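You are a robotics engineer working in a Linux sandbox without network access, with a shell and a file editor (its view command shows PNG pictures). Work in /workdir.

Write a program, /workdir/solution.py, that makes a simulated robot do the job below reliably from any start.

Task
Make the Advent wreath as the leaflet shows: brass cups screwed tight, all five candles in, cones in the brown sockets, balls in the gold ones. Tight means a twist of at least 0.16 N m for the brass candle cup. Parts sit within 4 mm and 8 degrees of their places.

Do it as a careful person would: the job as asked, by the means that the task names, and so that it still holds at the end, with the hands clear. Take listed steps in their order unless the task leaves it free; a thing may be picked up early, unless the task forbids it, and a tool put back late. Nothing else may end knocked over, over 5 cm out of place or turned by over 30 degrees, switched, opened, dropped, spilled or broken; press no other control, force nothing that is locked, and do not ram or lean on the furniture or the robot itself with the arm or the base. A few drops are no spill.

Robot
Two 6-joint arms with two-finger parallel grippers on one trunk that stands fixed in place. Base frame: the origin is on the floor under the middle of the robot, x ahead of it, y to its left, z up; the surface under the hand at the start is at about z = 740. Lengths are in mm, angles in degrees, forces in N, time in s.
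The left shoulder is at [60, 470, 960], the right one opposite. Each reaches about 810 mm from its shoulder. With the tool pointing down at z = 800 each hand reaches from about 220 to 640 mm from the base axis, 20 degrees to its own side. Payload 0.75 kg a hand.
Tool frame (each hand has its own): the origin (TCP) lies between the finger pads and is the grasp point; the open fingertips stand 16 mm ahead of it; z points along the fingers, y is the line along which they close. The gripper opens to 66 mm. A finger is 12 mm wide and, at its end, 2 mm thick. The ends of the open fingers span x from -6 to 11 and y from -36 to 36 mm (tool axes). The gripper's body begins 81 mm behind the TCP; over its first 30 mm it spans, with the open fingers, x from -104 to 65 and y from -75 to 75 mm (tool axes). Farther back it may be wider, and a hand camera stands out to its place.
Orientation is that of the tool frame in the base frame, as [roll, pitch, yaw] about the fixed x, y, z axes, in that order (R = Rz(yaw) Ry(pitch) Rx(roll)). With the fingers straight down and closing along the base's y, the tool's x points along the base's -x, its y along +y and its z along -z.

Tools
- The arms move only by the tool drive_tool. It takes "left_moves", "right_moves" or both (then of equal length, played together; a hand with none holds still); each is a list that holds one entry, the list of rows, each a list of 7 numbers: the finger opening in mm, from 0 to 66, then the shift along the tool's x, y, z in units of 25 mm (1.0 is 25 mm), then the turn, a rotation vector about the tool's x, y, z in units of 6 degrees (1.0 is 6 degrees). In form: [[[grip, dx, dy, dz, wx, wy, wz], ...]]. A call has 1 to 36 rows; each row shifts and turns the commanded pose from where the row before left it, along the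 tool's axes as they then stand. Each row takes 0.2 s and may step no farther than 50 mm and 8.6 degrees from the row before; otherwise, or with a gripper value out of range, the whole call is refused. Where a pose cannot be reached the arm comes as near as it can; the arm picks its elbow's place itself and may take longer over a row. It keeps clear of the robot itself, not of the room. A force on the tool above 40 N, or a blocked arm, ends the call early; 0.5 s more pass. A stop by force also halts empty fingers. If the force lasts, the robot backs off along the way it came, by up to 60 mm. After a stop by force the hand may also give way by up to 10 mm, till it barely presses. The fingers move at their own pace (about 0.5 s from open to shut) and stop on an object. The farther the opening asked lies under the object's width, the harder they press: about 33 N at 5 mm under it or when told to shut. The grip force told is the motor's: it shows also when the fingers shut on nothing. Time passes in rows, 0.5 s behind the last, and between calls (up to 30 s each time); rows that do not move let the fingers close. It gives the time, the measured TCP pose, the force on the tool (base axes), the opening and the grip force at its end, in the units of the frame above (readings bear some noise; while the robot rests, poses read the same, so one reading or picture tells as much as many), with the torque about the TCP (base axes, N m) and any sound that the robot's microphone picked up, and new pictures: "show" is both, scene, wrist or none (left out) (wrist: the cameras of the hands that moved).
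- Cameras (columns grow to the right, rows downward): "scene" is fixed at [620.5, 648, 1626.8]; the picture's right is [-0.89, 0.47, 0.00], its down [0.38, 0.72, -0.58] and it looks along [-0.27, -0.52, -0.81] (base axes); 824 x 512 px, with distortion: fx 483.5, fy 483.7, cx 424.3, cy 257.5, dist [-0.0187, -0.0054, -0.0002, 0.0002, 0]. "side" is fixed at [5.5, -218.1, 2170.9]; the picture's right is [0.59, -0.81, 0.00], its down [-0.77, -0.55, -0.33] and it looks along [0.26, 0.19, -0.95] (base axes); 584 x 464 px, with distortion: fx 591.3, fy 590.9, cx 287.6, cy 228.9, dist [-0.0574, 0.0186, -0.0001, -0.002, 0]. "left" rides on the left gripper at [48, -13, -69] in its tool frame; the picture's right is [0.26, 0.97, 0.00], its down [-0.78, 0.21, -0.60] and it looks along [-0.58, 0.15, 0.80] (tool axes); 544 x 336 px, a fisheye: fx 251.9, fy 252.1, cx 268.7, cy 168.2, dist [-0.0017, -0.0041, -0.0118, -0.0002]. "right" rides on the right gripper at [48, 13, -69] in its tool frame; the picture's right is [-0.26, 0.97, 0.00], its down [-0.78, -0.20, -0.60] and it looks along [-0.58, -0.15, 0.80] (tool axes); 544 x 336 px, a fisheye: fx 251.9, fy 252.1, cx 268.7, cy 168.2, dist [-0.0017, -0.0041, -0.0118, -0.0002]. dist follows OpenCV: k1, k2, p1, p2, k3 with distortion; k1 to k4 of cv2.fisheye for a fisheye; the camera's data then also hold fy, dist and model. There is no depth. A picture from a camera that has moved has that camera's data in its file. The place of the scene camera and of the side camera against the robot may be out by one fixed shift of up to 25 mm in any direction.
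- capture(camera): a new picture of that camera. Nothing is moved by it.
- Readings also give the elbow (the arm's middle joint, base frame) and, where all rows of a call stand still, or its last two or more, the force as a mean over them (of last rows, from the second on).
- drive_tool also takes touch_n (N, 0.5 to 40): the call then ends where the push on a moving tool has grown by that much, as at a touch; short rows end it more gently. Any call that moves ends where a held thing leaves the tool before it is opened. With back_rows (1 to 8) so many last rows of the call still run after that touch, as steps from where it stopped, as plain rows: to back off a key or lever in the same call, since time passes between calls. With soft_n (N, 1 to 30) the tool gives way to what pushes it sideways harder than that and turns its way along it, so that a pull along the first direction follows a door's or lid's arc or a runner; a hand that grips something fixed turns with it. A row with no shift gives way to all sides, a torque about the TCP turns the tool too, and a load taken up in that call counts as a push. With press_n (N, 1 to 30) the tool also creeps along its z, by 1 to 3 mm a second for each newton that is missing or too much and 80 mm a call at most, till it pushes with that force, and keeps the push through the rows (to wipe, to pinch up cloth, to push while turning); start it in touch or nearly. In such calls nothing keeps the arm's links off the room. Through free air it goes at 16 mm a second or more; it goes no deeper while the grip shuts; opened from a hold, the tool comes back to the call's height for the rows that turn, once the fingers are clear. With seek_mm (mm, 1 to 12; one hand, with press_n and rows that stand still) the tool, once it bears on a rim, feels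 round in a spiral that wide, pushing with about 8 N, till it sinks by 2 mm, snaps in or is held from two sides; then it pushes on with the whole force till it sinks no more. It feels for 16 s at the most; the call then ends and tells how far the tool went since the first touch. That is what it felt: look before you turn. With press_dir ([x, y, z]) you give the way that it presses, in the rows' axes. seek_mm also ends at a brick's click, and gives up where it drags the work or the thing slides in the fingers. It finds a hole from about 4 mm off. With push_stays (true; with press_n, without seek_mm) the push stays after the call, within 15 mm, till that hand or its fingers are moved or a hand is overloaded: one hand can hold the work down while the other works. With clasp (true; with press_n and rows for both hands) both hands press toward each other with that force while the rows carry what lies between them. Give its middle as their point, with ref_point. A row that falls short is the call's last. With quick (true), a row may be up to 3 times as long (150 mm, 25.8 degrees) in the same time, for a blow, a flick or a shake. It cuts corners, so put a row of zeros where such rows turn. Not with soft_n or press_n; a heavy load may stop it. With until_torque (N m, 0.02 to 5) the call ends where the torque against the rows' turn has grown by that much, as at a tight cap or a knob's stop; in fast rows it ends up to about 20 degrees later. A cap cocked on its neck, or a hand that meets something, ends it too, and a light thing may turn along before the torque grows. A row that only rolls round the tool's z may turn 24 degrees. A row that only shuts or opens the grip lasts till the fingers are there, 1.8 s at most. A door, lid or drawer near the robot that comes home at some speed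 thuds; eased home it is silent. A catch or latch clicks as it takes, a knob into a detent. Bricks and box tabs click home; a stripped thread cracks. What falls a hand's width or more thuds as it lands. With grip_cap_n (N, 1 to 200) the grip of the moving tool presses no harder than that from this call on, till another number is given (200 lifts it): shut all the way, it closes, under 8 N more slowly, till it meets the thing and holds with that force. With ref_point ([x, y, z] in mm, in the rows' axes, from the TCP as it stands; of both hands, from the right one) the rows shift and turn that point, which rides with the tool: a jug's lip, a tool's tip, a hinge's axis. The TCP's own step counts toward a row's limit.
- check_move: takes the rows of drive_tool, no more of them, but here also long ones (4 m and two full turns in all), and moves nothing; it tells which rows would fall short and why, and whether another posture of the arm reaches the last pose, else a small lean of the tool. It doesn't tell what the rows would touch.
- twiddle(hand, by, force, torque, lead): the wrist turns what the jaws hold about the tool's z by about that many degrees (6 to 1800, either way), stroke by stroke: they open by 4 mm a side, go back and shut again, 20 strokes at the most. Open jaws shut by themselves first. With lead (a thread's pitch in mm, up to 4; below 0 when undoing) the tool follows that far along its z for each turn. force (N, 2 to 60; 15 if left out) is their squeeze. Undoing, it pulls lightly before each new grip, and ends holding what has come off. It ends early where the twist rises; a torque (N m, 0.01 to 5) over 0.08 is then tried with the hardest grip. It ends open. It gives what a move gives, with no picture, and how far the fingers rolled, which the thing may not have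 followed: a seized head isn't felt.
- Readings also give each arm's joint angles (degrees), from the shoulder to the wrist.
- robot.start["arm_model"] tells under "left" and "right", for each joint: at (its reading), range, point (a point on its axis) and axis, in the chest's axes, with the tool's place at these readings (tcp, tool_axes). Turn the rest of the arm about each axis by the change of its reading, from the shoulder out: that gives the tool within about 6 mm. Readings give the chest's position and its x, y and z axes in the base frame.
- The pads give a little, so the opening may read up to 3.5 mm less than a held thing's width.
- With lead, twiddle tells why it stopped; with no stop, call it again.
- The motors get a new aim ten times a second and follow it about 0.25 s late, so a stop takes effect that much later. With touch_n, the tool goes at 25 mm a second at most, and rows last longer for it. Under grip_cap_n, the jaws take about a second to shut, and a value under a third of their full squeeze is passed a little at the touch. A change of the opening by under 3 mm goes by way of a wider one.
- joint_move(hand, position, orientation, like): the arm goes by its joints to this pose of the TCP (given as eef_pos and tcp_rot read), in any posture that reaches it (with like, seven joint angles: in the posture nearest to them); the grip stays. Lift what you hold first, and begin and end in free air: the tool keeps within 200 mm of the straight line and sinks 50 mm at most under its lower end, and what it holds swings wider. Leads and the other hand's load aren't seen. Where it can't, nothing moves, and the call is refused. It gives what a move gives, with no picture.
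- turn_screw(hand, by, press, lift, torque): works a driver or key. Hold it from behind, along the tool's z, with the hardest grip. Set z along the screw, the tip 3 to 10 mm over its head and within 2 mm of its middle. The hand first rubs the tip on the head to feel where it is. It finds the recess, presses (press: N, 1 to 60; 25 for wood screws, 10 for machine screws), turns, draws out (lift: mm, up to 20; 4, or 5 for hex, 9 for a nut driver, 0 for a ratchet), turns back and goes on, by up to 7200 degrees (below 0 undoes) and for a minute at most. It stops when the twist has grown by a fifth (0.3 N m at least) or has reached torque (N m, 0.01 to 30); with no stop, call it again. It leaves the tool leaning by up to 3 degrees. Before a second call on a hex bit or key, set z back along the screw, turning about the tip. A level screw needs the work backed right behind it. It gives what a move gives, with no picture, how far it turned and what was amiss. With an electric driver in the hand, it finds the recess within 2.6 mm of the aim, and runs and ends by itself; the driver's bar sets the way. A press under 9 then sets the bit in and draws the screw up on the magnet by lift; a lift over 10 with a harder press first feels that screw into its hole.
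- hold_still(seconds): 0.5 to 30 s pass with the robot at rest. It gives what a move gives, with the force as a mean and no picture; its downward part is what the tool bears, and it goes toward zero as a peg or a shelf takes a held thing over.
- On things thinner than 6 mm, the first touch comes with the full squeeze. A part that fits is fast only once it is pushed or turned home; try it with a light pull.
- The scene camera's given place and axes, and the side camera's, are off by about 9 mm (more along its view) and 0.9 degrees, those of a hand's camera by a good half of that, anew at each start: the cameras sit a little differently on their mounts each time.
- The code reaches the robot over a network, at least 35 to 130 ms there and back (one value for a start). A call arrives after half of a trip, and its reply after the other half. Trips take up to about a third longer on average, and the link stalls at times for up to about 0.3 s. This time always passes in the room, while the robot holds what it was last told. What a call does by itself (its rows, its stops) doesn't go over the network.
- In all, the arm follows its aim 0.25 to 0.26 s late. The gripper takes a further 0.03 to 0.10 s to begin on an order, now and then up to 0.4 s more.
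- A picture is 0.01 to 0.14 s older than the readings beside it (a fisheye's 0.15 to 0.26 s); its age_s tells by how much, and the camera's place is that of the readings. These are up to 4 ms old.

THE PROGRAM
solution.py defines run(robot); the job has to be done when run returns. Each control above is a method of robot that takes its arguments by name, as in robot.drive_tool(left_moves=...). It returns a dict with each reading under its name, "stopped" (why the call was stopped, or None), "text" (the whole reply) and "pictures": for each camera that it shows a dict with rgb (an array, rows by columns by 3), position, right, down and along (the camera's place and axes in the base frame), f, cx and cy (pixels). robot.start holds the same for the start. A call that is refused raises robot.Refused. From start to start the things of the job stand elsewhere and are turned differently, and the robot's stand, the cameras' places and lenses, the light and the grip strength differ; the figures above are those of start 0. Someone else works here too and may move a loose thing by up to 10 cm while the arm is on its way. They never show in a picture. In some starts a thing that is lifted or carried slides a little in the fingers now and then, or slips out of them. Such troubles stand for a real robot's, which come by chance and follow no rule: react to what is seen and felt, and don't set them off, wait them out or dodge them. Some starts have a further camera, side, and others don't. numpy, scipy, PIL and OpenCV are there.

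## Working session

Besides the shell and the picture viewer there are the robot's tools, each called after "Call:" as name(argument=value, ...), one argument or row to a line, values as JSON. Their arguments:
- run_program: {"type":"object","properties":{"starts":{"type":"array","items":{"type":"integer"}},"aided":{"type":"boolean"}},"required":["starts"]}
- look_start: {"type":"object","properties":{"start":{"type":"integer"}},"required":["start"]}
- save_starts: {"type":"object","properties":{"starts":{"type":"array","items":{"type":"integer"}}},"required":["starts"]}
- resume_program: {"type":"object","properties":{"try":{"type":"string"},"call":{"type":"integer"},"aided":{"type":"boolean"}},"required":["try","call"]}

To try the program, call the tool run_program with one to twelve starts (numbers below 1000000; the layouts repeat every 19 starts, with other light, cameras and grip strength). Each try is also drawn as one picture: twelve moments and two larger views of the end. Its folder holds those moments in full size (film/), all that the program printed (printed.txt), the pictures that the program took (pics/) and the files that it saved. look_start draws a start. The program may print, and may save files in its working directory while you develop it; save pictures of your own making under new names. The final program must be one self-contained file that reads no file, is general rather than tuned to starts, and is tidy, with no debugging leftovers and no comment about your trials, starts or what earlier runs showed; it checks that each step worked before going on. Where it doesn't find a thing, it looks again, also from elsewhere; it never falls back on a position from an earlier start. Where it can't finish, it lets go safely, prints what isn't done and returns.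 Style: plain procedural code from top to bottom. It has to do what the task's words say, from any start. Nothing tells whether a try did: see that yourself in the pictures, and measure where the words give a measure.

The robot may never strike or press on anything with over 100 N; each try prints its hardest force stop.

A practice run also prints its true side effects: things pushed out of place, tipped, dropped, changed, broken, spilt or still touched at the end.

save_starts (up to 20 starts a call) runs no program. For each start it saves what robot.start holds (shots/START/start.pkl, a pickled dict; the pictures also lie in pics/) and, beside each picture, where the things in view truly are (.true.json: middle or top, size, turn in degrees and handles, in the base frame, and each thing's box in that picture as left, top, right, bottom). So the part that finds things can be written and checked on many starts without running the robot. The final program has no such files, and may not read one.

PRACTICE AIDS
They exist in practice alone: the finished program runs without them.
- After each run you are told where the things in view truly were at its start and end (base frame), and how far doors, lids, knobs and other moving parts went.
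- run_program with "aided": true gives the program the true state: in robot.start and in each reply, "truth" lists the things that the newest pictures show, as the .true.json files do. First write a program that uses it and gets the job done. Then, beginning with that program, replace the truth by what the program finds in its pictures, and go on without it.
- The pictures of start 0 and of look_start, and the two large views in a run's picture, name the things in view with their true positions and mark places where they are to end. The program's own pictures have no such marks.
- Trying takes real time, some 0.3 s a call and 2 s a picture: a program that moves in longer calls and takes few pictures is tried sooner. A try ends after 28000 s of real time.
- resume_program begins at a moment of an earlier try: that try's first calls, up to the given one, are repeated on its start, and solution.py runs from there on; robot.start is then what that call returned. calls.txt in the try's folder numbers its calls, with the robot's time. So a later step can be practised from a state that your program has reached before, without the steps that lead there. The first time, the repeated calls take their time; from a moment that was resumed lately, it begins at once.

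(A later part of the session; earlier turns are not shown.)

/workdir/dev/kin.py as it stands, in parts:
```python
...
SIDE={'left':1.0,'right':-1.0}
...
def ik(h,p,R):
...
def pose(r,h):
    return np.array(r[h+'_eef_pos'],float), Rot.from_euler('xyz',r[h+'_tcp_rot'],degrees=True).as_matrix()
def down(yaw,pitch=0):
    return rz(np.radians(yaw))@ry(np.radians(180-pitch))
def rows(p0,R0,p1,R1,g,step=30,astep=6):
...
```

```bash
cd /workdir; cat $(ls -d runs/* | tail -1)/printed.txt
```

```text
park t 2.0 err [ 3.  -2.5  0. ] dq [ 0.02  0.92 -0.88 -0.52  0.35  0.14] F [3.4, -0.7, 0.6] [0.01, 0.02, 0.04] None
go t 4.3 err [-3.4  0.8  2. ] dq [ 0.36 -0.29  0.08  0.02  0.51  0.46] F [-3.9, -2.7, 0.1] [-0.09, 0.02, -0.03] None
still t 5.0 err [-1.7  2.   1.9] dq [ 0.32 -0.29  0.11 -0.02 -0.12  0.33] F [-1.9, -1.0, 0.8] [-0.01, 0.02, -0.06] None
still t 5.8 err [-1.7  1.9  1.9] dq [ 0.31 -0.3   0.13 -0.02 -0.13  0.32] F [-2.5, -1.3, 0.3] [-0.02, 0.03, -0.06] None
still t 6.6 err [-1.6  1.9  1.9] dq [ 0.3  -0.29  0.11 -0.02 -0.12  0.31] F [-2.0, -1.6, 0.3] [-0.03, 0.03, -0.03] None
still3s t 10.1 err [-1.3  1.9  1.8] dq [ 0.28 -0.25  0.05 -0.02 -0.11  0.28] F [-1.0, -1.3, 1.0] [0.01, -0.01, -0.08] None
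all 3.0 t 11.3 err [5.9 2.1 4.4] dq [-0.35 -0.27 -0.63 -0.16 -0.22 -0.37] F [0.6, 0.1, 1.3] [0.03, -0.09, 0.06] None
all 0.0 t 12.4 err [ -5.5  -2.4 -12.5] dq [ 0.22  1.21  0.55  0.21 -0.07  0.22] F [0.5, 0.4, -2.4] [-0.05, 0.07, -0.06] None
all -0.2 t 13.2 err [ -5.1  -1.2 -11.6] dq [0.3  1.37 0.05 0.15 0.38 0.32] F [-0.3, 0.4, -2.4] [0.01, 0.01, -0.07] None
all -0.4 t 13.9 err [ -5.5  -1.  -11.6] dq [0.33 1.28 0.21 0.2  0.22 0.32] F [-0.4, 1.7, -2.1] [-0.05, 0.03, -0.09] None
all -0.6 t 14.7 err [ -5.5  -0.6 -11.8] dq [ 0.38  1.46 -0.09  0.16  0.55  0.48] F [-0.6, 0.9, -2.6] [0.06, 0.0, -0.03] None
all -0.8 t 15.4 err [ -4.5   0.1 -10.6] dq [ 0.45  1.23  0.05 -0.13  0.15  0.18] F [1.2, 1.7, -2.9] [-0.04, 0.05, -0.05] None
all -1.0 t 16.2 err [ -5.1  -0.3 -10.9] dq [0.4  1.18 0.19 0.06 0.15 0.13] F [0.5, 1.5, -2.2] [-0.04, 0.03, -0.06] None
all -1.3 t 16.9 err [ -5.5  -1.1 -11.1] dq [0.29 1.13 0.3  0.24 0.29 0.09] F [-0.3, 0.4, -3.3] [-0.04, 0.0, -0.06] None
all -1.6 t 17.7 err [ -6.3  -0.5 -11.8] dq [0.41 1.26 0.17 0.21 0.48 0.27] F [0.1, -0.4, -2.0] [-0.03, 0.06, -0.07] None
all -2.0 t 18.5 err [ -5.7  -0.6 -12.1] dq [0.33 1.24 0.24 0.28 0.33 0.35] F [-0.5, -0.1, -2.9] [-0.04, 0.03, -0.05] None
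all -3.0 t 19.2 err [ -6.3  -0.6 -12.4] dq [0.46 1.21 0.27 0.01 0.57 0.33] F [0.4, 0.7, -2.7] [0.02, 0.05, -0.07] None
all -2.8 t 20.0 err [-3.2  0.4 -8.7] dq [ 0.27  1.02 -0.08  0.04  0.32  0.04] F [1.4, 1.6, -2.1] [0.02, -0.03, -0.06] None
all -2.6 t 20.7 err [-0.2  0.3 -5.7] dq [ 0.06  0.83 -0.32 -0.06  0.15 -0.12] F [1.4, 1.9, -0.9] [-0.07, -0.02, 0.05] None
all -2.4 t 21.5 err [ 1.7  0.6 -2.8] dq [-0.11  0.55 -0.37  0.05 -0.11 -0.25] F [3.2, 2.5, -0.5] [0.05, -0.06, 0.01] None
all -2.2 t 22.2 err [ 3.7 -0.1 -0.1] dq [-0.37  0.4  -0.66  0.19  0.13 -0.59] F [2.3, 2.5, -0.1] [0.0, -0.03, 0.05] None
all -2.0 t 23.0 err [ 3.1 -1.3  1.5] dq [-0.38  0.11 -0.51  0.07  0.38 -0.66] F [0.9, 0.5, 0.2] [0.03, -0.04, 0.09] None
all -1.7 t 23.7 err [4.3 0.1 5.1] dq [-0.26 -0.19 -0.69 -0.22  0.29 -0.05] F [1.5, 2.0, 0.4] [0.04, -0.04, 0.05] None
all -1.4 t 24.6 err [ 6.2 -0.2  7.1] dq [-0.5  -0.34 -0.84 -0.08  0.29 -0.41] F [1.6, -0.5, 0.7] [0.02, -0.05, 0.08] None
all -1.0 t 25.3 err [ 5.5 -0.7  6. ] dq [-0.42 -0.43 -0.47 -0.29  0.02 -0.42] F [1.8, 0.3, 2.3] [-0.02, -0.05, 0.1] None
all 0.0 t 26.1 err [4.7 0.6 7.3] dq [-0.27 -0.54 -0.6  -0.26  0.25 -0.25] F [-0.2, 0.0, 1.2] [0.0, -0.08, 0.11] None
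dither 1.0 t 28.4 err [-0.6 -0.6  0.6] dq [ 0.09 -0.13  0.11 -0.22  0.13 -0.01] F [-1.3, -1.5, -0.5] [-0.03, 0.04, -0.03] None
dither -1.0 t 30.8 err [ 0.1  0.7 -0.1] dq [ 0.01  0.05 -0.06  0.11 -0.09  0.16] F [3.7, 2.2, -0.1] [-0.02, 0.04, -0.03] None
dither 1.5 t 33.6 err [0.2 1.6 0. ] dq [ 0.15  0.23 -0.41 -0.11  0.18  0.1 ] F [1.0, 1.2, 0.9] [0.0, 0.06, -0.04] None
dither -1.5 t 36.3 err [ 1.3 -0.6 -2.6] dq [-0.09  0.55 -0.42 -0.21  0.28 -0.2 ] F [1.2, -0.3, -0.6] [0.06, -0.03, 0.06] None
dither 2.0 t 39.5 err [ 0.2  0.9 -2. ] dq [ 0.09  0.5  -0.46 -0.1   0.26  0.04] F [0.1, 0.3, -0.2] [-0.03, 0.04, -0.03] None
dither -2.0 t 42.6 err [ 0.2 -0.7 -2.3] dq [-0.04  0.32 -0.08 -0.1   0.06  0.01] F [1.6, 1.0, -0.8] [-0.03, 0.0, 0.05] None
out t 43.6 err [ -2.1  -3.3 -10.2] dq [-0.02  0.87  0.62 -0.15 -0.19  0.03] F [0.9, -0.5, -3.3] [0.0, -0.04, 0.07] None
back[0, 0, 40] t 44.6 err [2.2 1.4 8.8] dq [-0.02 -0.8  -0.46 -0.15  0.46  0.04] F [1.2, 0.1, 1.1] [-0.02, 0.03, 0.07] None
still t 46.1 err [2.1 1.4 8.1] dq [-0.02 -0.75 -0.39 -0.15  0.35  0.05] F [0.8, 0.3, 1.4] [0.0, 0.03, 0.03] None
out t 47.1 err [3.4 3.2 7.3] dq [-0.03 -0.44 -0.82 -0.04  0.46 -0.01] F [-0.5, 0.5, 2.1] [-0.03, 0.02, 0.04] None
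back[0, 0, -40] t 48.1 err [ -2.9  -3.9 -10.7] dq [-0.04  0.92  0.68 -0.05 -0.29 -0.02] F [0.8, -0.2, -2.7] [0.04, -0.05, -0.03] None
still t 49.7 err [-2.9 -3.8 -9.5] dq [-0.03  0.82  0.59 -0.05 -0.11 -0.01] F [0.2, -0.2, -2.5] [-0.01, -0.02, 0.05] None
out t 50.4 err [-1.4 -2.2  1.8] dq [-0.03 -0.68  0.85 -0.11 -0.27  0.32] F [-4.8, -3.9, 1.2] [0.03, 0.01, -0.05] None
back[30, 0, 0] t 51.2 err [ 2.5 -2.  -4.7] dq [-0.35  0.88 -0.56 -0.08  0.38 -0.42] F [3.5, 3.9, -2.0] [-0.03, 0.02, 0.07] None
still t 52.7 err [ 1.9 -2.3 -5.2] dq [-0.33  0.82 -0.34 -0.08  0.22 -0.39] F [3.8, 3.6, -1.5] [-0.03, 0.0, 0.05] None
out t 53.5 err [ 1.2 -1.1 -5.1] dq [-0.18  0.82 -0.31 -0.06  0.09 -0.46] F [3.0, 4.2, -0.6] [-0.05, 0.01, 0.04] None
back[-30, 0, 0] t 54.2 err [-3.4 -0.3  1.5] dq [ 0.32 -0.56  0.68 -0.11 -0.11  0.47] F [-3.6, -4.7, 0.2] [0.02, 0.02, -0.07] None
still t 55.8 err [-2.6  0.2  1.6] dq [ 0.29 -0.42  0.39 -0.11  0.03  0.44] F [-3.4, -4.4, -0.1] [0.04, -0.02, -0.07] None
out t 56.6 err [-0.8 -2.2  0.8] dq [-0.05 -0.47  0.68 -0.11 -0.2  -0.31] F [-3.9, -4.5, 0.5] [0.05, -0.04, 0.05] None
back[0, 30, 0] t 57.4 err [ 0.   3.1 -5.9] dq [ 0.28  1.35 -1.14 -0.07  0.49  0.41] F [4.9, 4.9, -1.6] [0.02, 0.08, -0.05] None
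still t 59.0 err [-0.2  2.2 -6.3] dq [ 0.22  1.25 -0.87 -0.07  0.32  0.36] F [4.3, 5.1, -1.1] [-0.03, 0.0, -0.09] None
out t 59.7 err [ 1.   3.8 -6.1] dq [ 0.29  1.48 -1.25 -0.11  0.37  0.44] F [3.9, 4.6, -1.8] [-0.02, 0.04, -0.04] None
back[0, -30, 0] t 60.5 err [-0.4 -4.   2.2] dq [-0.25 -0.75  0.85 -0.11 -0.1  -0.6 ] F [-3.5, -4.2, 1.5] [-0.04, -0.04, 0.06] None
still t 62.0 err [-0.1 -3.5  2.3] dq [-0.24 -0.66  0.67 -0.11 -0.01 -0.58] F [-4.0, -4.0, -0.1] [0.05, -0.05, 0.07] None
```

```bash
cd /workdir/dev; cat > ex.py <<'E'
from kin import *
import pickle, time
class X:
    def __init__(s,robot):
        s.robot=robot; r=robot.start; s.log=[('start',None,r)]
        s.C={h:pose(r,h) for h in('left','right')}; s.g={'left':66,'right':66}; s.r=r
    def go(s,h,p,R,g=None,show='wrist',tag='',still=1,step=30,**k):
        if g is not None: s.g[h]=g
        p=np.array(p,float)
        q=ik(h,p,R)
        if q is None or q[2]<np.radians(22): print('unreachable',tag,p); return None
        rs=rows(*s.C[h],p,R,s.g[h],step)+[[s.g[h],0,0,0,0,0,0]]*still
        while len(rs)>36:
            s.robot.drive_tool(**{h+'_moves':[rs[:30]]}); rs=rs[30:]
        r=s.robot.drive_tool(**{h+'_moves':[rs]},show=show,**k); s.C[h]=(p,R)
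        q,Q=pose(r,h); s.r=r
        print(len(s.log),tag,h,'t',r['t'],'cmd',p.round(1),'err',(q-p).round(1),'F',r[h+'_ft_force'],'g',r[h+'_grip_width'],r[h+'_gripper_force'],r['stopped'], 'REACH' if 'out of reach' in r['text'] else '')
        s.log.append((tag,h,r)); return r
    def save(s): pickle.dump(s.log,open('log.pkl','wb'))
def az(h,p): return np.degrees(np.arctan2(p[1]-470*SIDE[h],p[0]-60))
E
cat > ../solution.py <<'E'
import sys; sys.path.insert(0,'/workdir/dev')
from ex import *
def run(robot):
    x=X(robot)
    ring=[t for t in robot.start['truth'] if 'ring' in t['name']][0]
    c=np.array(ring['centre'][:2])
    for h,o in (('right','left'),('left','right')):
        s=SIDE[h]
        x.go(o,[300,-s*400,1000],down(0),show='none')
        x.go(h,[300,s*200,1000],down(0),show='none')
        for (dx,dy,z,dyaw,pit) in [(-60,80,980,0,0),(-40,60,950,0,-15),(-60,60,900,0,0),(-60,60,900,40,0),(-60,60,900,-40,0),(-60,100,900,0,20),(-100,120,900,0,35),
              (0,0,860,0,15),(0,0,830,0,25),(-60,104,820,0,0),(-60,104,800,0,25),(0,120,815,0,0),(0,120,800,0,25),(60,104,810,0,10),(60,104,810,30,25),(104,60,810,0,25),
              (-104,60,810,0,0),(-104,60,800,0,30),(-120,0,810,-30,10),(-104,-60,810,0,25),(-60,-80,830,0,30),(-30,30,850,70,0),(-30,30,850,-70,0),(-60,80,980,0,0)]:
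            p=[c[0]+dx,c[1]+s*dy,z]
            x.go(h,p,down(az(h,p)+dyaw*s,pit),tag='ring')
    x.save()
E
```

```text
(no output)
```

Call:
run_program(
  starts=[0,1,3],
  aided=true,
)

```text
start 0: the program ran to its end; ended at 114 s after 52 calls; force stops 0; side effects: none; picture: runs/004_start0/film.png
truly, at the start (base frame, mm): fir wreath ring middle [392.0, 12.0, 759.0], turned -179.0 degrees; red candle middle [483.0, -238.0, 821.0], turned -89.0 degrees; pine cone pick middle [226.0, 222.0, 775.0], turned 143.0 degrees; gold ball pick middle [571.0, 417.0, 774.0], turned 174.0 degrees; red candle middle [484.0, -294.0, 821.0], turned -89.0 degrees; pine cone pick middle [267.0, 460.0, 775.0], turned 140.0 degrees; gold ball pick middle [470.0, 220.0, 773.0], turned 137.0 degrees; red candle middle [485.0, -350.0, 821.0], turned -89.0 degrees; pine cone pick middle [430.0, 461.0, 775.0], turned 76.0 degrees; gold ball pick middle [491.0, 511.0, 774.0], turned 16.0 degrees; red candle middle [485.0, -406.0, 821.0], turned -89.0 degrees; pine cone pick middle [351.0, 249.0, 775.0], turned -166.0 degrees; gold ball pick middle [586.0, 323.0, 774.0], turned 10.0 degrees; white pillar candle middle [379.0, -416.0, 790.0], turned 177.0 degrees; brass candle cup middle [407.0, -284.0, 758.0], turned 174.0 degrees; brass candle cup middle [213.0, -312.0, 758.0], turned 160.0 degrees
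truly, at the end (base frame, mm): fir wreath ring middle [392.0, 12.0, 759.0], turned -179.0 degrees; red candle middle [483.0, -238.0, 821.0], turned -89.0 degrees; pine cone pick middle [226.0, 222.0, 775.0], turned 143.0 degrees; gold ball pick middle [571.0, 417.0, 774.0], turned 174.0 degrees; red candle middle [484.0, -294.0, 821.0], turned -89.0 degrees; pine cone pick middle [267.0, 460.0, 775.0], turned 140.0 degrees; gold ball pick middle [470.0, 220.0, 773.0], turned 137.0 degrees; red candle middle [485.0, -350.0, 821.0], turned -89.0 degrees; pine cone pick middle [430.0, 461.0, 775.0], turned 76.0 degrees; gold ball pick middle [491.0, 511.0, 774.0], turned 16.0 degrees; red candle middle [485.0, -406.0, 821.0], turned -89.0 degrees; pine cone pick middle [351.0, 249.0, 775.0], turned -166.0 degrees; gold ball pick middle [586.0, 323.0, 774.0], turned 10.0 degrees; white pillar candle middle [379.0, -416.0, 790.0], turned 177.0 degrees; brass candle cup middle [407.0, -284.0, 758.0], turned 174.0 degrees; brass candle cup middle [213.0, -312.0, 758.0], turned 160.0 degrees
3.6, 2.6, 1.5] g 66.1 0.0 None 
28  left t 61.5 cmd [ 300.  200. 1000.] err [-1.3  1.3  1.5] F [-2.1, 3.1, -0.3] g 66.1 0.1 None 
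29 ring left t 64.2 cmd [332.  92. 980.] err [0.8 3.6 1.4] F [-3.0, 5.2, -1.0] g 66.1 0.2 None 
30 ring left t 65.6 cmd [352.  72. 950.] err [-0.3 -0.2  2.3] F [-4.8, 6.3, -2.6] g 66.1 0.1 None 
31 ring left t 67.0 cmd [332.  72. 900.] err [ 2.2  1.2 -7.3] F [4.4, -5.9, -0.1] g 66.1 0.0 None 
32 ring left t 69.1 cmd [332.  72. 900.] err [ 2.4  1.2 -7.3] F [4.5, -5.8, -1.3] g 66.1 0.0 None 
33 ring left t 72.7 cmd [332.  72. 900.] err [ 1.7  1.7 -6.8] F [0.8, -1.3, -1.7] g 66.1 0.1 None 
34 ring left t 75.1 cmd [332. 112. 900.] err [-1.9 -2.1 -4.1] F [3.6, -4.6, -1.0] g 66.1 0.0 None 
35 ring left t 76.5 cmd [292. 132. 900.] err [ 2.5  0.9 -2.6] F [1.5, -3.5, -1.4] g 66.1 0.0 None 
36 ring left t 78.4 cmd [392.  12. 860.] err [-4.   0.6  0.7] F [-4.6, 4.8, 0.3] g 66.1 0.0 None 
37 ring left t 79.6 cmd [392.  12. 830.] err [ -1.8  -1.1 -10.7] F [3.9, -5.3, -1.9] g 66.1 0.1 None 
38 ring left t 81.4 cmd [332. 116. 820.] err [-0.4 -1.  -5.9] F [3.4, -4.3, -2.8] g 66.1 0.1 None 
39 ring left t 83.1 cmd [332. 116. 800.] err [-0.5 -1.4 -4. ] F [1.9, -4.0, -2.3] g 66.1 0.1 None 
40 ring left t 85.0 cmd [392. 132. 815.] err [-1.2 -0.4  2.3] F [-3.9, 4.2, 1.4] g 66.1 0.1 None 
41 ring left t 86.8 cmd [392. 132. 800.] err [-1.6 -2.5 -4.5] F [2.9, -3.9, -3.1] g 66.1 0.1 None 
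42 ring left t 88.1 cmd [452. 116. 810.] err [-1.3 -2.2  0.9] F [-3.4, 3.4, 1.8] g 66.1 0.1 None 
43 ring left t 90.2 cmd [452. 116. 810.] err [ 1.8  2.5 -7.5] F [3.3, -4.3, -1.9] g 66.1 0.1 None 
44 ring left t 92.1 cmd [496.  72. 810.] err [-2.9 -1.7  2. ] F [-4.5, 3.8, 0.8] g 66.1 0.1 None 
45 ring left t 94.3 cmd [288.  72. 810.] err [ 1.2  1.  -5.9] F [2.4, -3.1, -1.8] g 66.1 0.2 None 
46 ring left t 96.1 cmd [288.  72. 800.] err [ 0.8  0.3 -4.8] F [0.7, -3.2, -3.1] g 66.1 0.1 None 
47 ring left t 98.3 cmd [272.  12. 810.] err [3.7 4.  0.7] F [-3.1, 4.4, 1.3] g 66.1 0.0 None 
48 ring left t 100.3 cmd [288. -48. 810.] err [ 3.4  4.5 -0.3] F [-1.0, 4.8, 1.2] g 66.1 0.0 None 
49 ring left t 101.5 cmd [332. -68. 830.] err [-0.1 -0.2 -0.6] F [-3.0, 4.1, 1.9] g 66.1 0.1 None 
50 ring left t 105.0 cmd [362.  42. 850.] err [-1.7 -1.4  1.2] F [-3.4, 3.4, -0.1] g 66.1 0.1 None 
51 ring left t 110.6 cmd [362.  42. 850.] err [-0.9 -0.9  0.6] F [-1.2, 2.1, 0.4] g 66.1 0.0 None 
52 ring left t 113.7 cmd [332.  92. 980.] err [-0.7 -3.2 -7.8] F [3.5, -6.0, -0.5] g 66.1 0.1 None

start 1: the program ran to its end; ended at 115 s after 52 calls; force stops 0; side effects: none; picture: runs/004_start1/film.png
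truly, at the start (base frame, mm): fir wreath ring middle [373.0, -17.0, 759.0], turned -90.0 degrees; red candle middle [514.0, -253.0, 821.0], turned -86.0 degrees; pine cone pick middle [456.0, 272.0, 775.0], turned -110.0 degrees; gold ball pick middle [258.0, 209.0, 774.0], turned -5.0 degrees; red candle middle [517.0, -309.0, 821.0], turned -86.0 degrees; pine cone pick middle [572.0, 395.0, 775.0], turned -78.0 degrees; gold ball pick middle [362.0, 184.0, 773.0], turned 106.0 degrees; red candle middle [521.0, -365.0, 821.0], turned -86.0 degrees; pine cone pick middle [587.0, 319.0, 775.0], turned -31.0 degrees; gold ball pick middle [234.0, 465.0, 774.0], turned 49.0 degrees; red candle middle [524.0, -421.0, 821.0], turned -86.0 degrees; pine cone pick middle [356.0, 427.0, 775.0], turned 16.0 degrees; gold ball pick middle [483.0, 196.0, 774.0], turned -138.0 degrees; white pillar candle middle [389.0, -481.0, 790.0], turned -91.0 degrees; brass candle cup middle [239.0, -235.0, 758.0], turned -5.0 degrees; brass candle cup middle [344.0, -350.0, 758.0], turned -170.0 degrees
truly, at the end (base frame, mm): fir wreath ring middle [374.0, -18.0, 759.0], turned -90.0 degrees; red candle middle [514.0, -253.0, 821.0], turned -86.0 degrees; pine cone pick middle [456.0, 272.0, 775.0], turned -110.0 degrees; gold ball pick middle [258.0, 209.0, 774.0], turned -5.0 degrees; red candle middle [517.0, -309.0, 821.0], turned -86.0 degrees; pine cone pick middle [572.0, 395.0, 775.0], turned -78.0 degrees; gold ball pick middle [362.0, 184.0, 773.0], turned 106.0 degrees; red candle middle [521.0, -365.0, 821.0], turned -86.0 degrees; pine cone pick middle [587.0, 319.0, 775.0], turned -31.0 degrees; gold ball pick middle [234.0, 465.0, 774.0], turned 49.0 degrees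; red candle middle [524.0, -421.0, 821.0], turned -86.0 degrees; pine cone pick middle [356.0, 427.0, 775.0], turned 16.0 degrees; gold ball pick middle [483.0, 196.0, 774.0], turned -138.0 degrees; white pillar candle middle [389.0, -481.0, 790.0], turned -91.0 degrees; brass candle cup middle [239.0, -235.0, 758.0], turned -5.0 degrees; brass candle cup middle [344.0, -350.0, 758.0], turned -170.0 degrees
 -0.4] F [3.4, 2.1, 1.8] g 65.9 0.2 None 
28  left t 63.0 cmd [ 300.  200. 1000.] err [-1.7  2.5 -0.7] F [-2.3, 3.7, -1.6] g 65.8 0.1 None 
29 ring left t 65.7 cmd [313.  63. 980.] err [1.4 3.  0.4] F [-3.0, 4.2, -0.4] g 65.8 0.0 None 
30 ring left t 67.1 cmd [333.  43. 950.] err [-2.5 -1.8  1.3] F [-6.0, 8.6, -2.1] g 65.8 0.1 None 
31 ring left t 68.5 cmd [313.  43. 900.] err [ 3.2  0.8 -7.2] F [4.7, -6.7, -0.6] g 65.8 0.0 None 
32 ring left t 70.7 cmd [313.  43. 900.] err [ 2.6  1.2 -7.2] F [3.1, -4.0, -1.1] g 65.8 0.0 None 
33 ring left t 74.3 cmd [313.  43. 900.] err [ 1.9  0.6 -6.7] F [3.7, -6.0, 0.0] g 65.8 0.0 None 
34 ring left t 76.7 cmd [313.  83. 900.] err [-2.2 -1.9 -4.6] F [2.9, -6.1, -1.0] g 65.8 0.1 None 
35 ring left t 78.1 cmd [273. 103. 900.] err [ 2.2  0.4 -2.2] F [3.6, -3.4, -0.2] g 65.8 0.2 None 
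36 ring left t 80.1 cmd [373. -17. 860.] err [-4.   0.2  1.4] F [-4.6, 6.0, 0.4] g 65.8 0.0 None 
37 ring left t 81.3 cmd [373. -17. 830.] err [-3.6 -1.3 -9.9] F [4.1, -6.8, -1.8] g 65.8 0.1 None 
38 ring left t 83.1 cmd [313.  87. 820.] err [-2.2 -2.  -4.9] F [1.9, -4.8, -1.9] g 65.8 0.0 None 
39 ring left t 84.9 cmd [313.  87. 800.] err [-1.9 -1.2 -1.3] F [0.3, 0.0, 2.4] g 65.8 0.0 None 
40 ring left t 86.7 cmd [373. 103. 815.] err [-3.1  0.1  1.7] F [-3.8, 4.7, 0.8] g 65.8 0.1 None 
41 ring left t 88.5 cmd [373. 103. 800.] err [-2.9 -1.3 -5.3] F [2.7, -4.1, -2.7] g 65.8 0.1 None 
42 ring left t 89.8 cmd [433.  87. 810.] err [-4.1 -1.3  1.1] F [-4.6, 3.6, 0.6] g 65.8 0.0 None 
43 ring left t 91.8 cmd [433.  87. 810.] err [ 1.1  1.8 -7.2] F [4.4, -4.3, -2.4] g 65.8 0.0 None 
44 ring left t 93.7 cmd [477.  43. 810.] err [-4.3 -0.9  0.3] F [-3.9, 4.8, 1.2] g 65.8 0.1 None 
45 ring left t 95.9 cmd [269.  43. 810.] err [ 1.8  0.3 -5.7] F [3.2, -4.6, -1.1] g 65.8 0.0 None 
46 ring left t 97.7 cmd [269.  43. 800.] err [ 0.9 -0.7 -4.5] F [1.9, -4.8, -1.9] g 65.8 0.1 None 
47 ring left t 99.9 cmd [253. -17. 810.] err [2.4 3.2 1.7] F [-2.5, 6.5, 0.4] g 65.8 0.0 None 
48 ring left t 101.9 cmd [269. -77. 810.] err [2.4 4.  0.3] F [-2.8, 5.3, 1.2] g 65.8 0.1 None 
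49 ring left t 103.0 cmd [313. -97. 830.] err [-1.4  1.7  0.9] F [-1.4, 6.7, 1.0] g 65.8 0.0 None 
50 ring left t 106.6 cmd [343.  13. 850.] err [-2.   0.2 -0.3] F [-3.9, 5.3, -0.2] g 65.8 0.2 None 
51 ring left t 112.2 cmd [343.  13. 850.] err [-0.4 -1.5  1.1] F [0.3, -1.0, 0.3] g 65.8 0.0 None 
52 ring left t 115.4 cmd [313.  63. 980.] err [-0.9 -3.2 -7.8] F [3.7, -5.2, 0.2] g 65.8 0.0 None

start 3: the program ran to its end; ended at 104 s after 48 calls; force stops 0; side effects: none; picture: runs/004_start3/film.png
truly, at the start (base frame, mm): fir wreath ring middle [426.0, -67.0, 759.0], turned -91.0 degrees; red candle middle [522.0, -272.0, 821.0], turned -88.0 degrees; pine cone pick middle [656.0, 313.0, 775.0], turned -60.0 degrees; gold ball pick middle [568.0, 160.0, 774.0], turned -44.0 degrees; red candle middle [523.0, -328.0, 821.0], turned -88.0 degrees; pine cone pick middle [464.0, 143.0, 775.0], turned 12.0 degrees; gold ball pick middle [293.0, 160.0, 773.0], turned -133.0 degrees; red candle middle [525.0, -384.0, 821.0], turned -88.0 degrees; pine cone pick middle [296.0, 450.0, 775.0], turned -17.0 degrees; gold ball pick middle [682.0, 238.0, 774.0], turned 5.0 degrees; red candle middle [527.0, -440.0, 821.0], turned -88.0 degrees; pine cone pick middle [578.0, 302.0, 775.0], turned -41.0 degrees; gold ball pick middle [275.0, 385.0, 774.0], turned 180.0 degrees; white pillar candle middle [610.0, -386.0, 790.0], turned 49.0 degrees; brass candle cup middle [347.0, -437.0, 758.0], turned -7.0 degrees; brass candle cup middle [417.0, -362.0, 758.0], turned -137.0 degrees
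truly, at the end (base frame, mm): fir wreath ring middle [426.0, -67.0, 759.0], turned -91.0 degrees; red candle middle [522.0, -272.0, 821.0], turned -88.0 degrees; pine cone pick middle [656.0, 313.0, 775.0], turned -60.0 degrees; gold ball pick middle [568.0, 160.0, 774.0], turned -44.0 degrees; red candle middle [523.0, -328.0, 821.0], turned -88.0 degrees; pine cone pick middle [464.0, 143.0, 775.0], turned 12.0 degrees; gold ball pick middle [293.0, 160.0, 773.0], turned -133.0 degrees; red candle middle [525.0, -384.0, 821.0], turned -88.0 degrees; pine cone pick middle [296.0, 450.0, 775.0], turned -17.0 degrees; gold ball pick middle [682.0, 238.0, 774.0], turned 5.0 degrees; red candle middle [527.0, -440.0, 821.0], turned -88.0 degrees; pine cone pick middle [578.0, 302.0, 775.0], turned -41.0 degrees; gold ball pick middle [275.0, 385.0, 774.0], turned 180.0 degrees; white pillar candle middle [610.0, -386.0, 790.0], turned 49.0 degrees; brass candle cup middle [347.0, -437.0, 758.0], turned -7.0 degrees; brass candle cup middle [417.0, -362.0, 758.0], turned -137.0 degrees
t 55.0 cmd [396. -97. 850.] err [-2.7  1.8  1. ] F [-4.7, -4.9, 0.7] g 65.8 0.1 None 
26 ring right t 58.2 cmd [ 366. -147.  980.] err [-1.3  2.1 -7. ] F [3.1, 2.7, -1.8] g 65.8 0.1 None 
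27  right t 60.9 cmd [ 300. -400. 1000.] err [ 1.   2.3 -2.8] F [3.6, 1.4, 1.3] g 65.8 0.0 None 
28  left t 63.1 cmd [ 300.  200. 1000.] err [-0.7  2.1  0.3] F [-3.6, 3.8, -1.7] g 66.2 0.0 None 
29 ring left t 65.9 cmd [366.  13. 980.] err [4.2 1.6 0.9] F [-6.2, 8.6, -2.7] g 66.2 0.1 None 
unreachable ring [386.  -7. 950.]
30 ring left t 67.3 cmd [366.  -7. 900.] err [ 6.7 -0.6  5.4] F [0.9, -1.8, 2.8] g 66.2 0.1 None 
31 ring left t 69.6 cmd [366.  -7. 900.] err [ 3.2  2.2 -5.4] F [3.9, -4.9, 0.5] g 66.2 0.0 None 
32 ring left t 73.2 cmd [366.  -7. 900.] err [ 3.6  0.1 -3. ] F [3.2, -5.3, 1.1] g 66.2 0.0 None 
33 ring left t 75.6 cmd [366.  33. 900.] err [-1.4 -2.1 -7.7] F [2.7, -5.6, -0.9] g 66.2 0.0 None 
34 ring left t 77.0 cmd [326.  53. 900.] err [ 2.4  0.3 -3.8] F [3.0, -4.6, -0.9] g 66.2 0.0 None 
unreachable ring [426. -67. 860.]
35 ring left t 79.1 cmd [426. -67. 830.] err [-3.4 -3.3  1.7] F [-6.1, 7.9, -0.1] g 66.2 0.1 None 
36 ring left t 80.9 cmd [366.  37. 820.] err [-1.6 -1.6 -9.2] F [3.6, -6.8, -2.0] g 66.2 0.0 None 
37 ring left t 82.7 cmd [366.  37. 800.] err [-1.1 -0.9 -4.7] F [2.6, -3.3, -0.3] g 66.1 0.0 None 
38 ring left t 84.5 cmd [426.  53. 815.] err [-2.  -1.   2.1] F [-5.0, 6.0, 0.8] g 66.2 0.1 None 
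39 ring left t 86.5 cmd [426.  53. 800.] err [-2.2 -1.2 -7.9] F [4.3, -4.1, -2.7] g 66.2 0.0 None 
40 ring left t 87.9 cmd [486.  37. 810.] err [-3.  -2.  -1.4] F [-6.7, 7.3, 0.8] g 66.2 0.0 None 
41 ring left t 89.9 cmd [486.  37. 810.] err [  0.7   1.6 -12.8] F [6.8, -6.2, -2.6] g 66.2 0.0 None 
42 ring left t 91.8 cmd [530.  -7. 810.] err [-2.9 -2.3  0.4] F [-7.9, 8.1, 1.5] g 66.2 0.1 None 
43 ring left t 94.0 cmd [322.  -7. 810.] err [ -0.1  -0.3 -11.2] F [3.9, -7.5, -2.0] g 66.2 0.0 None 
44 ring left t 95.8 cmd [322.  -7. 800.] err [ 0.   0.6 -7.9] F [3.1, -4.2, -3.1] g 66.2 0.1 None 
45 ring left t 98.0 cmd [306. -67. 810.] err [3.9 2.6 0.4] F [-4.2, 7.6, -0.3] g 66.2 0.1 None 
46 ring left t 100.1 cmd [ 322. -127.  810.] err [4.3 2.6 0.5] F [-1.5, 4.4, 1.3] g 66.2 0.1 None 
47 ring left t 101.3 cmd [ 366. -147.  830.] err [ 0.6 -2.   0.1] F [-5.1, 11.2, 0.3] g 66.2 0.0 None 
unreachable ring [396. -37. 850.]
unreachable ring [396. -37. 850.]
48 ring left t 103.7 cmd [366.  13. 980.] err [ -1.3  -1.  -14.3] F [0.5, 0.5, -2.2] g 66.2 0.0 None
```

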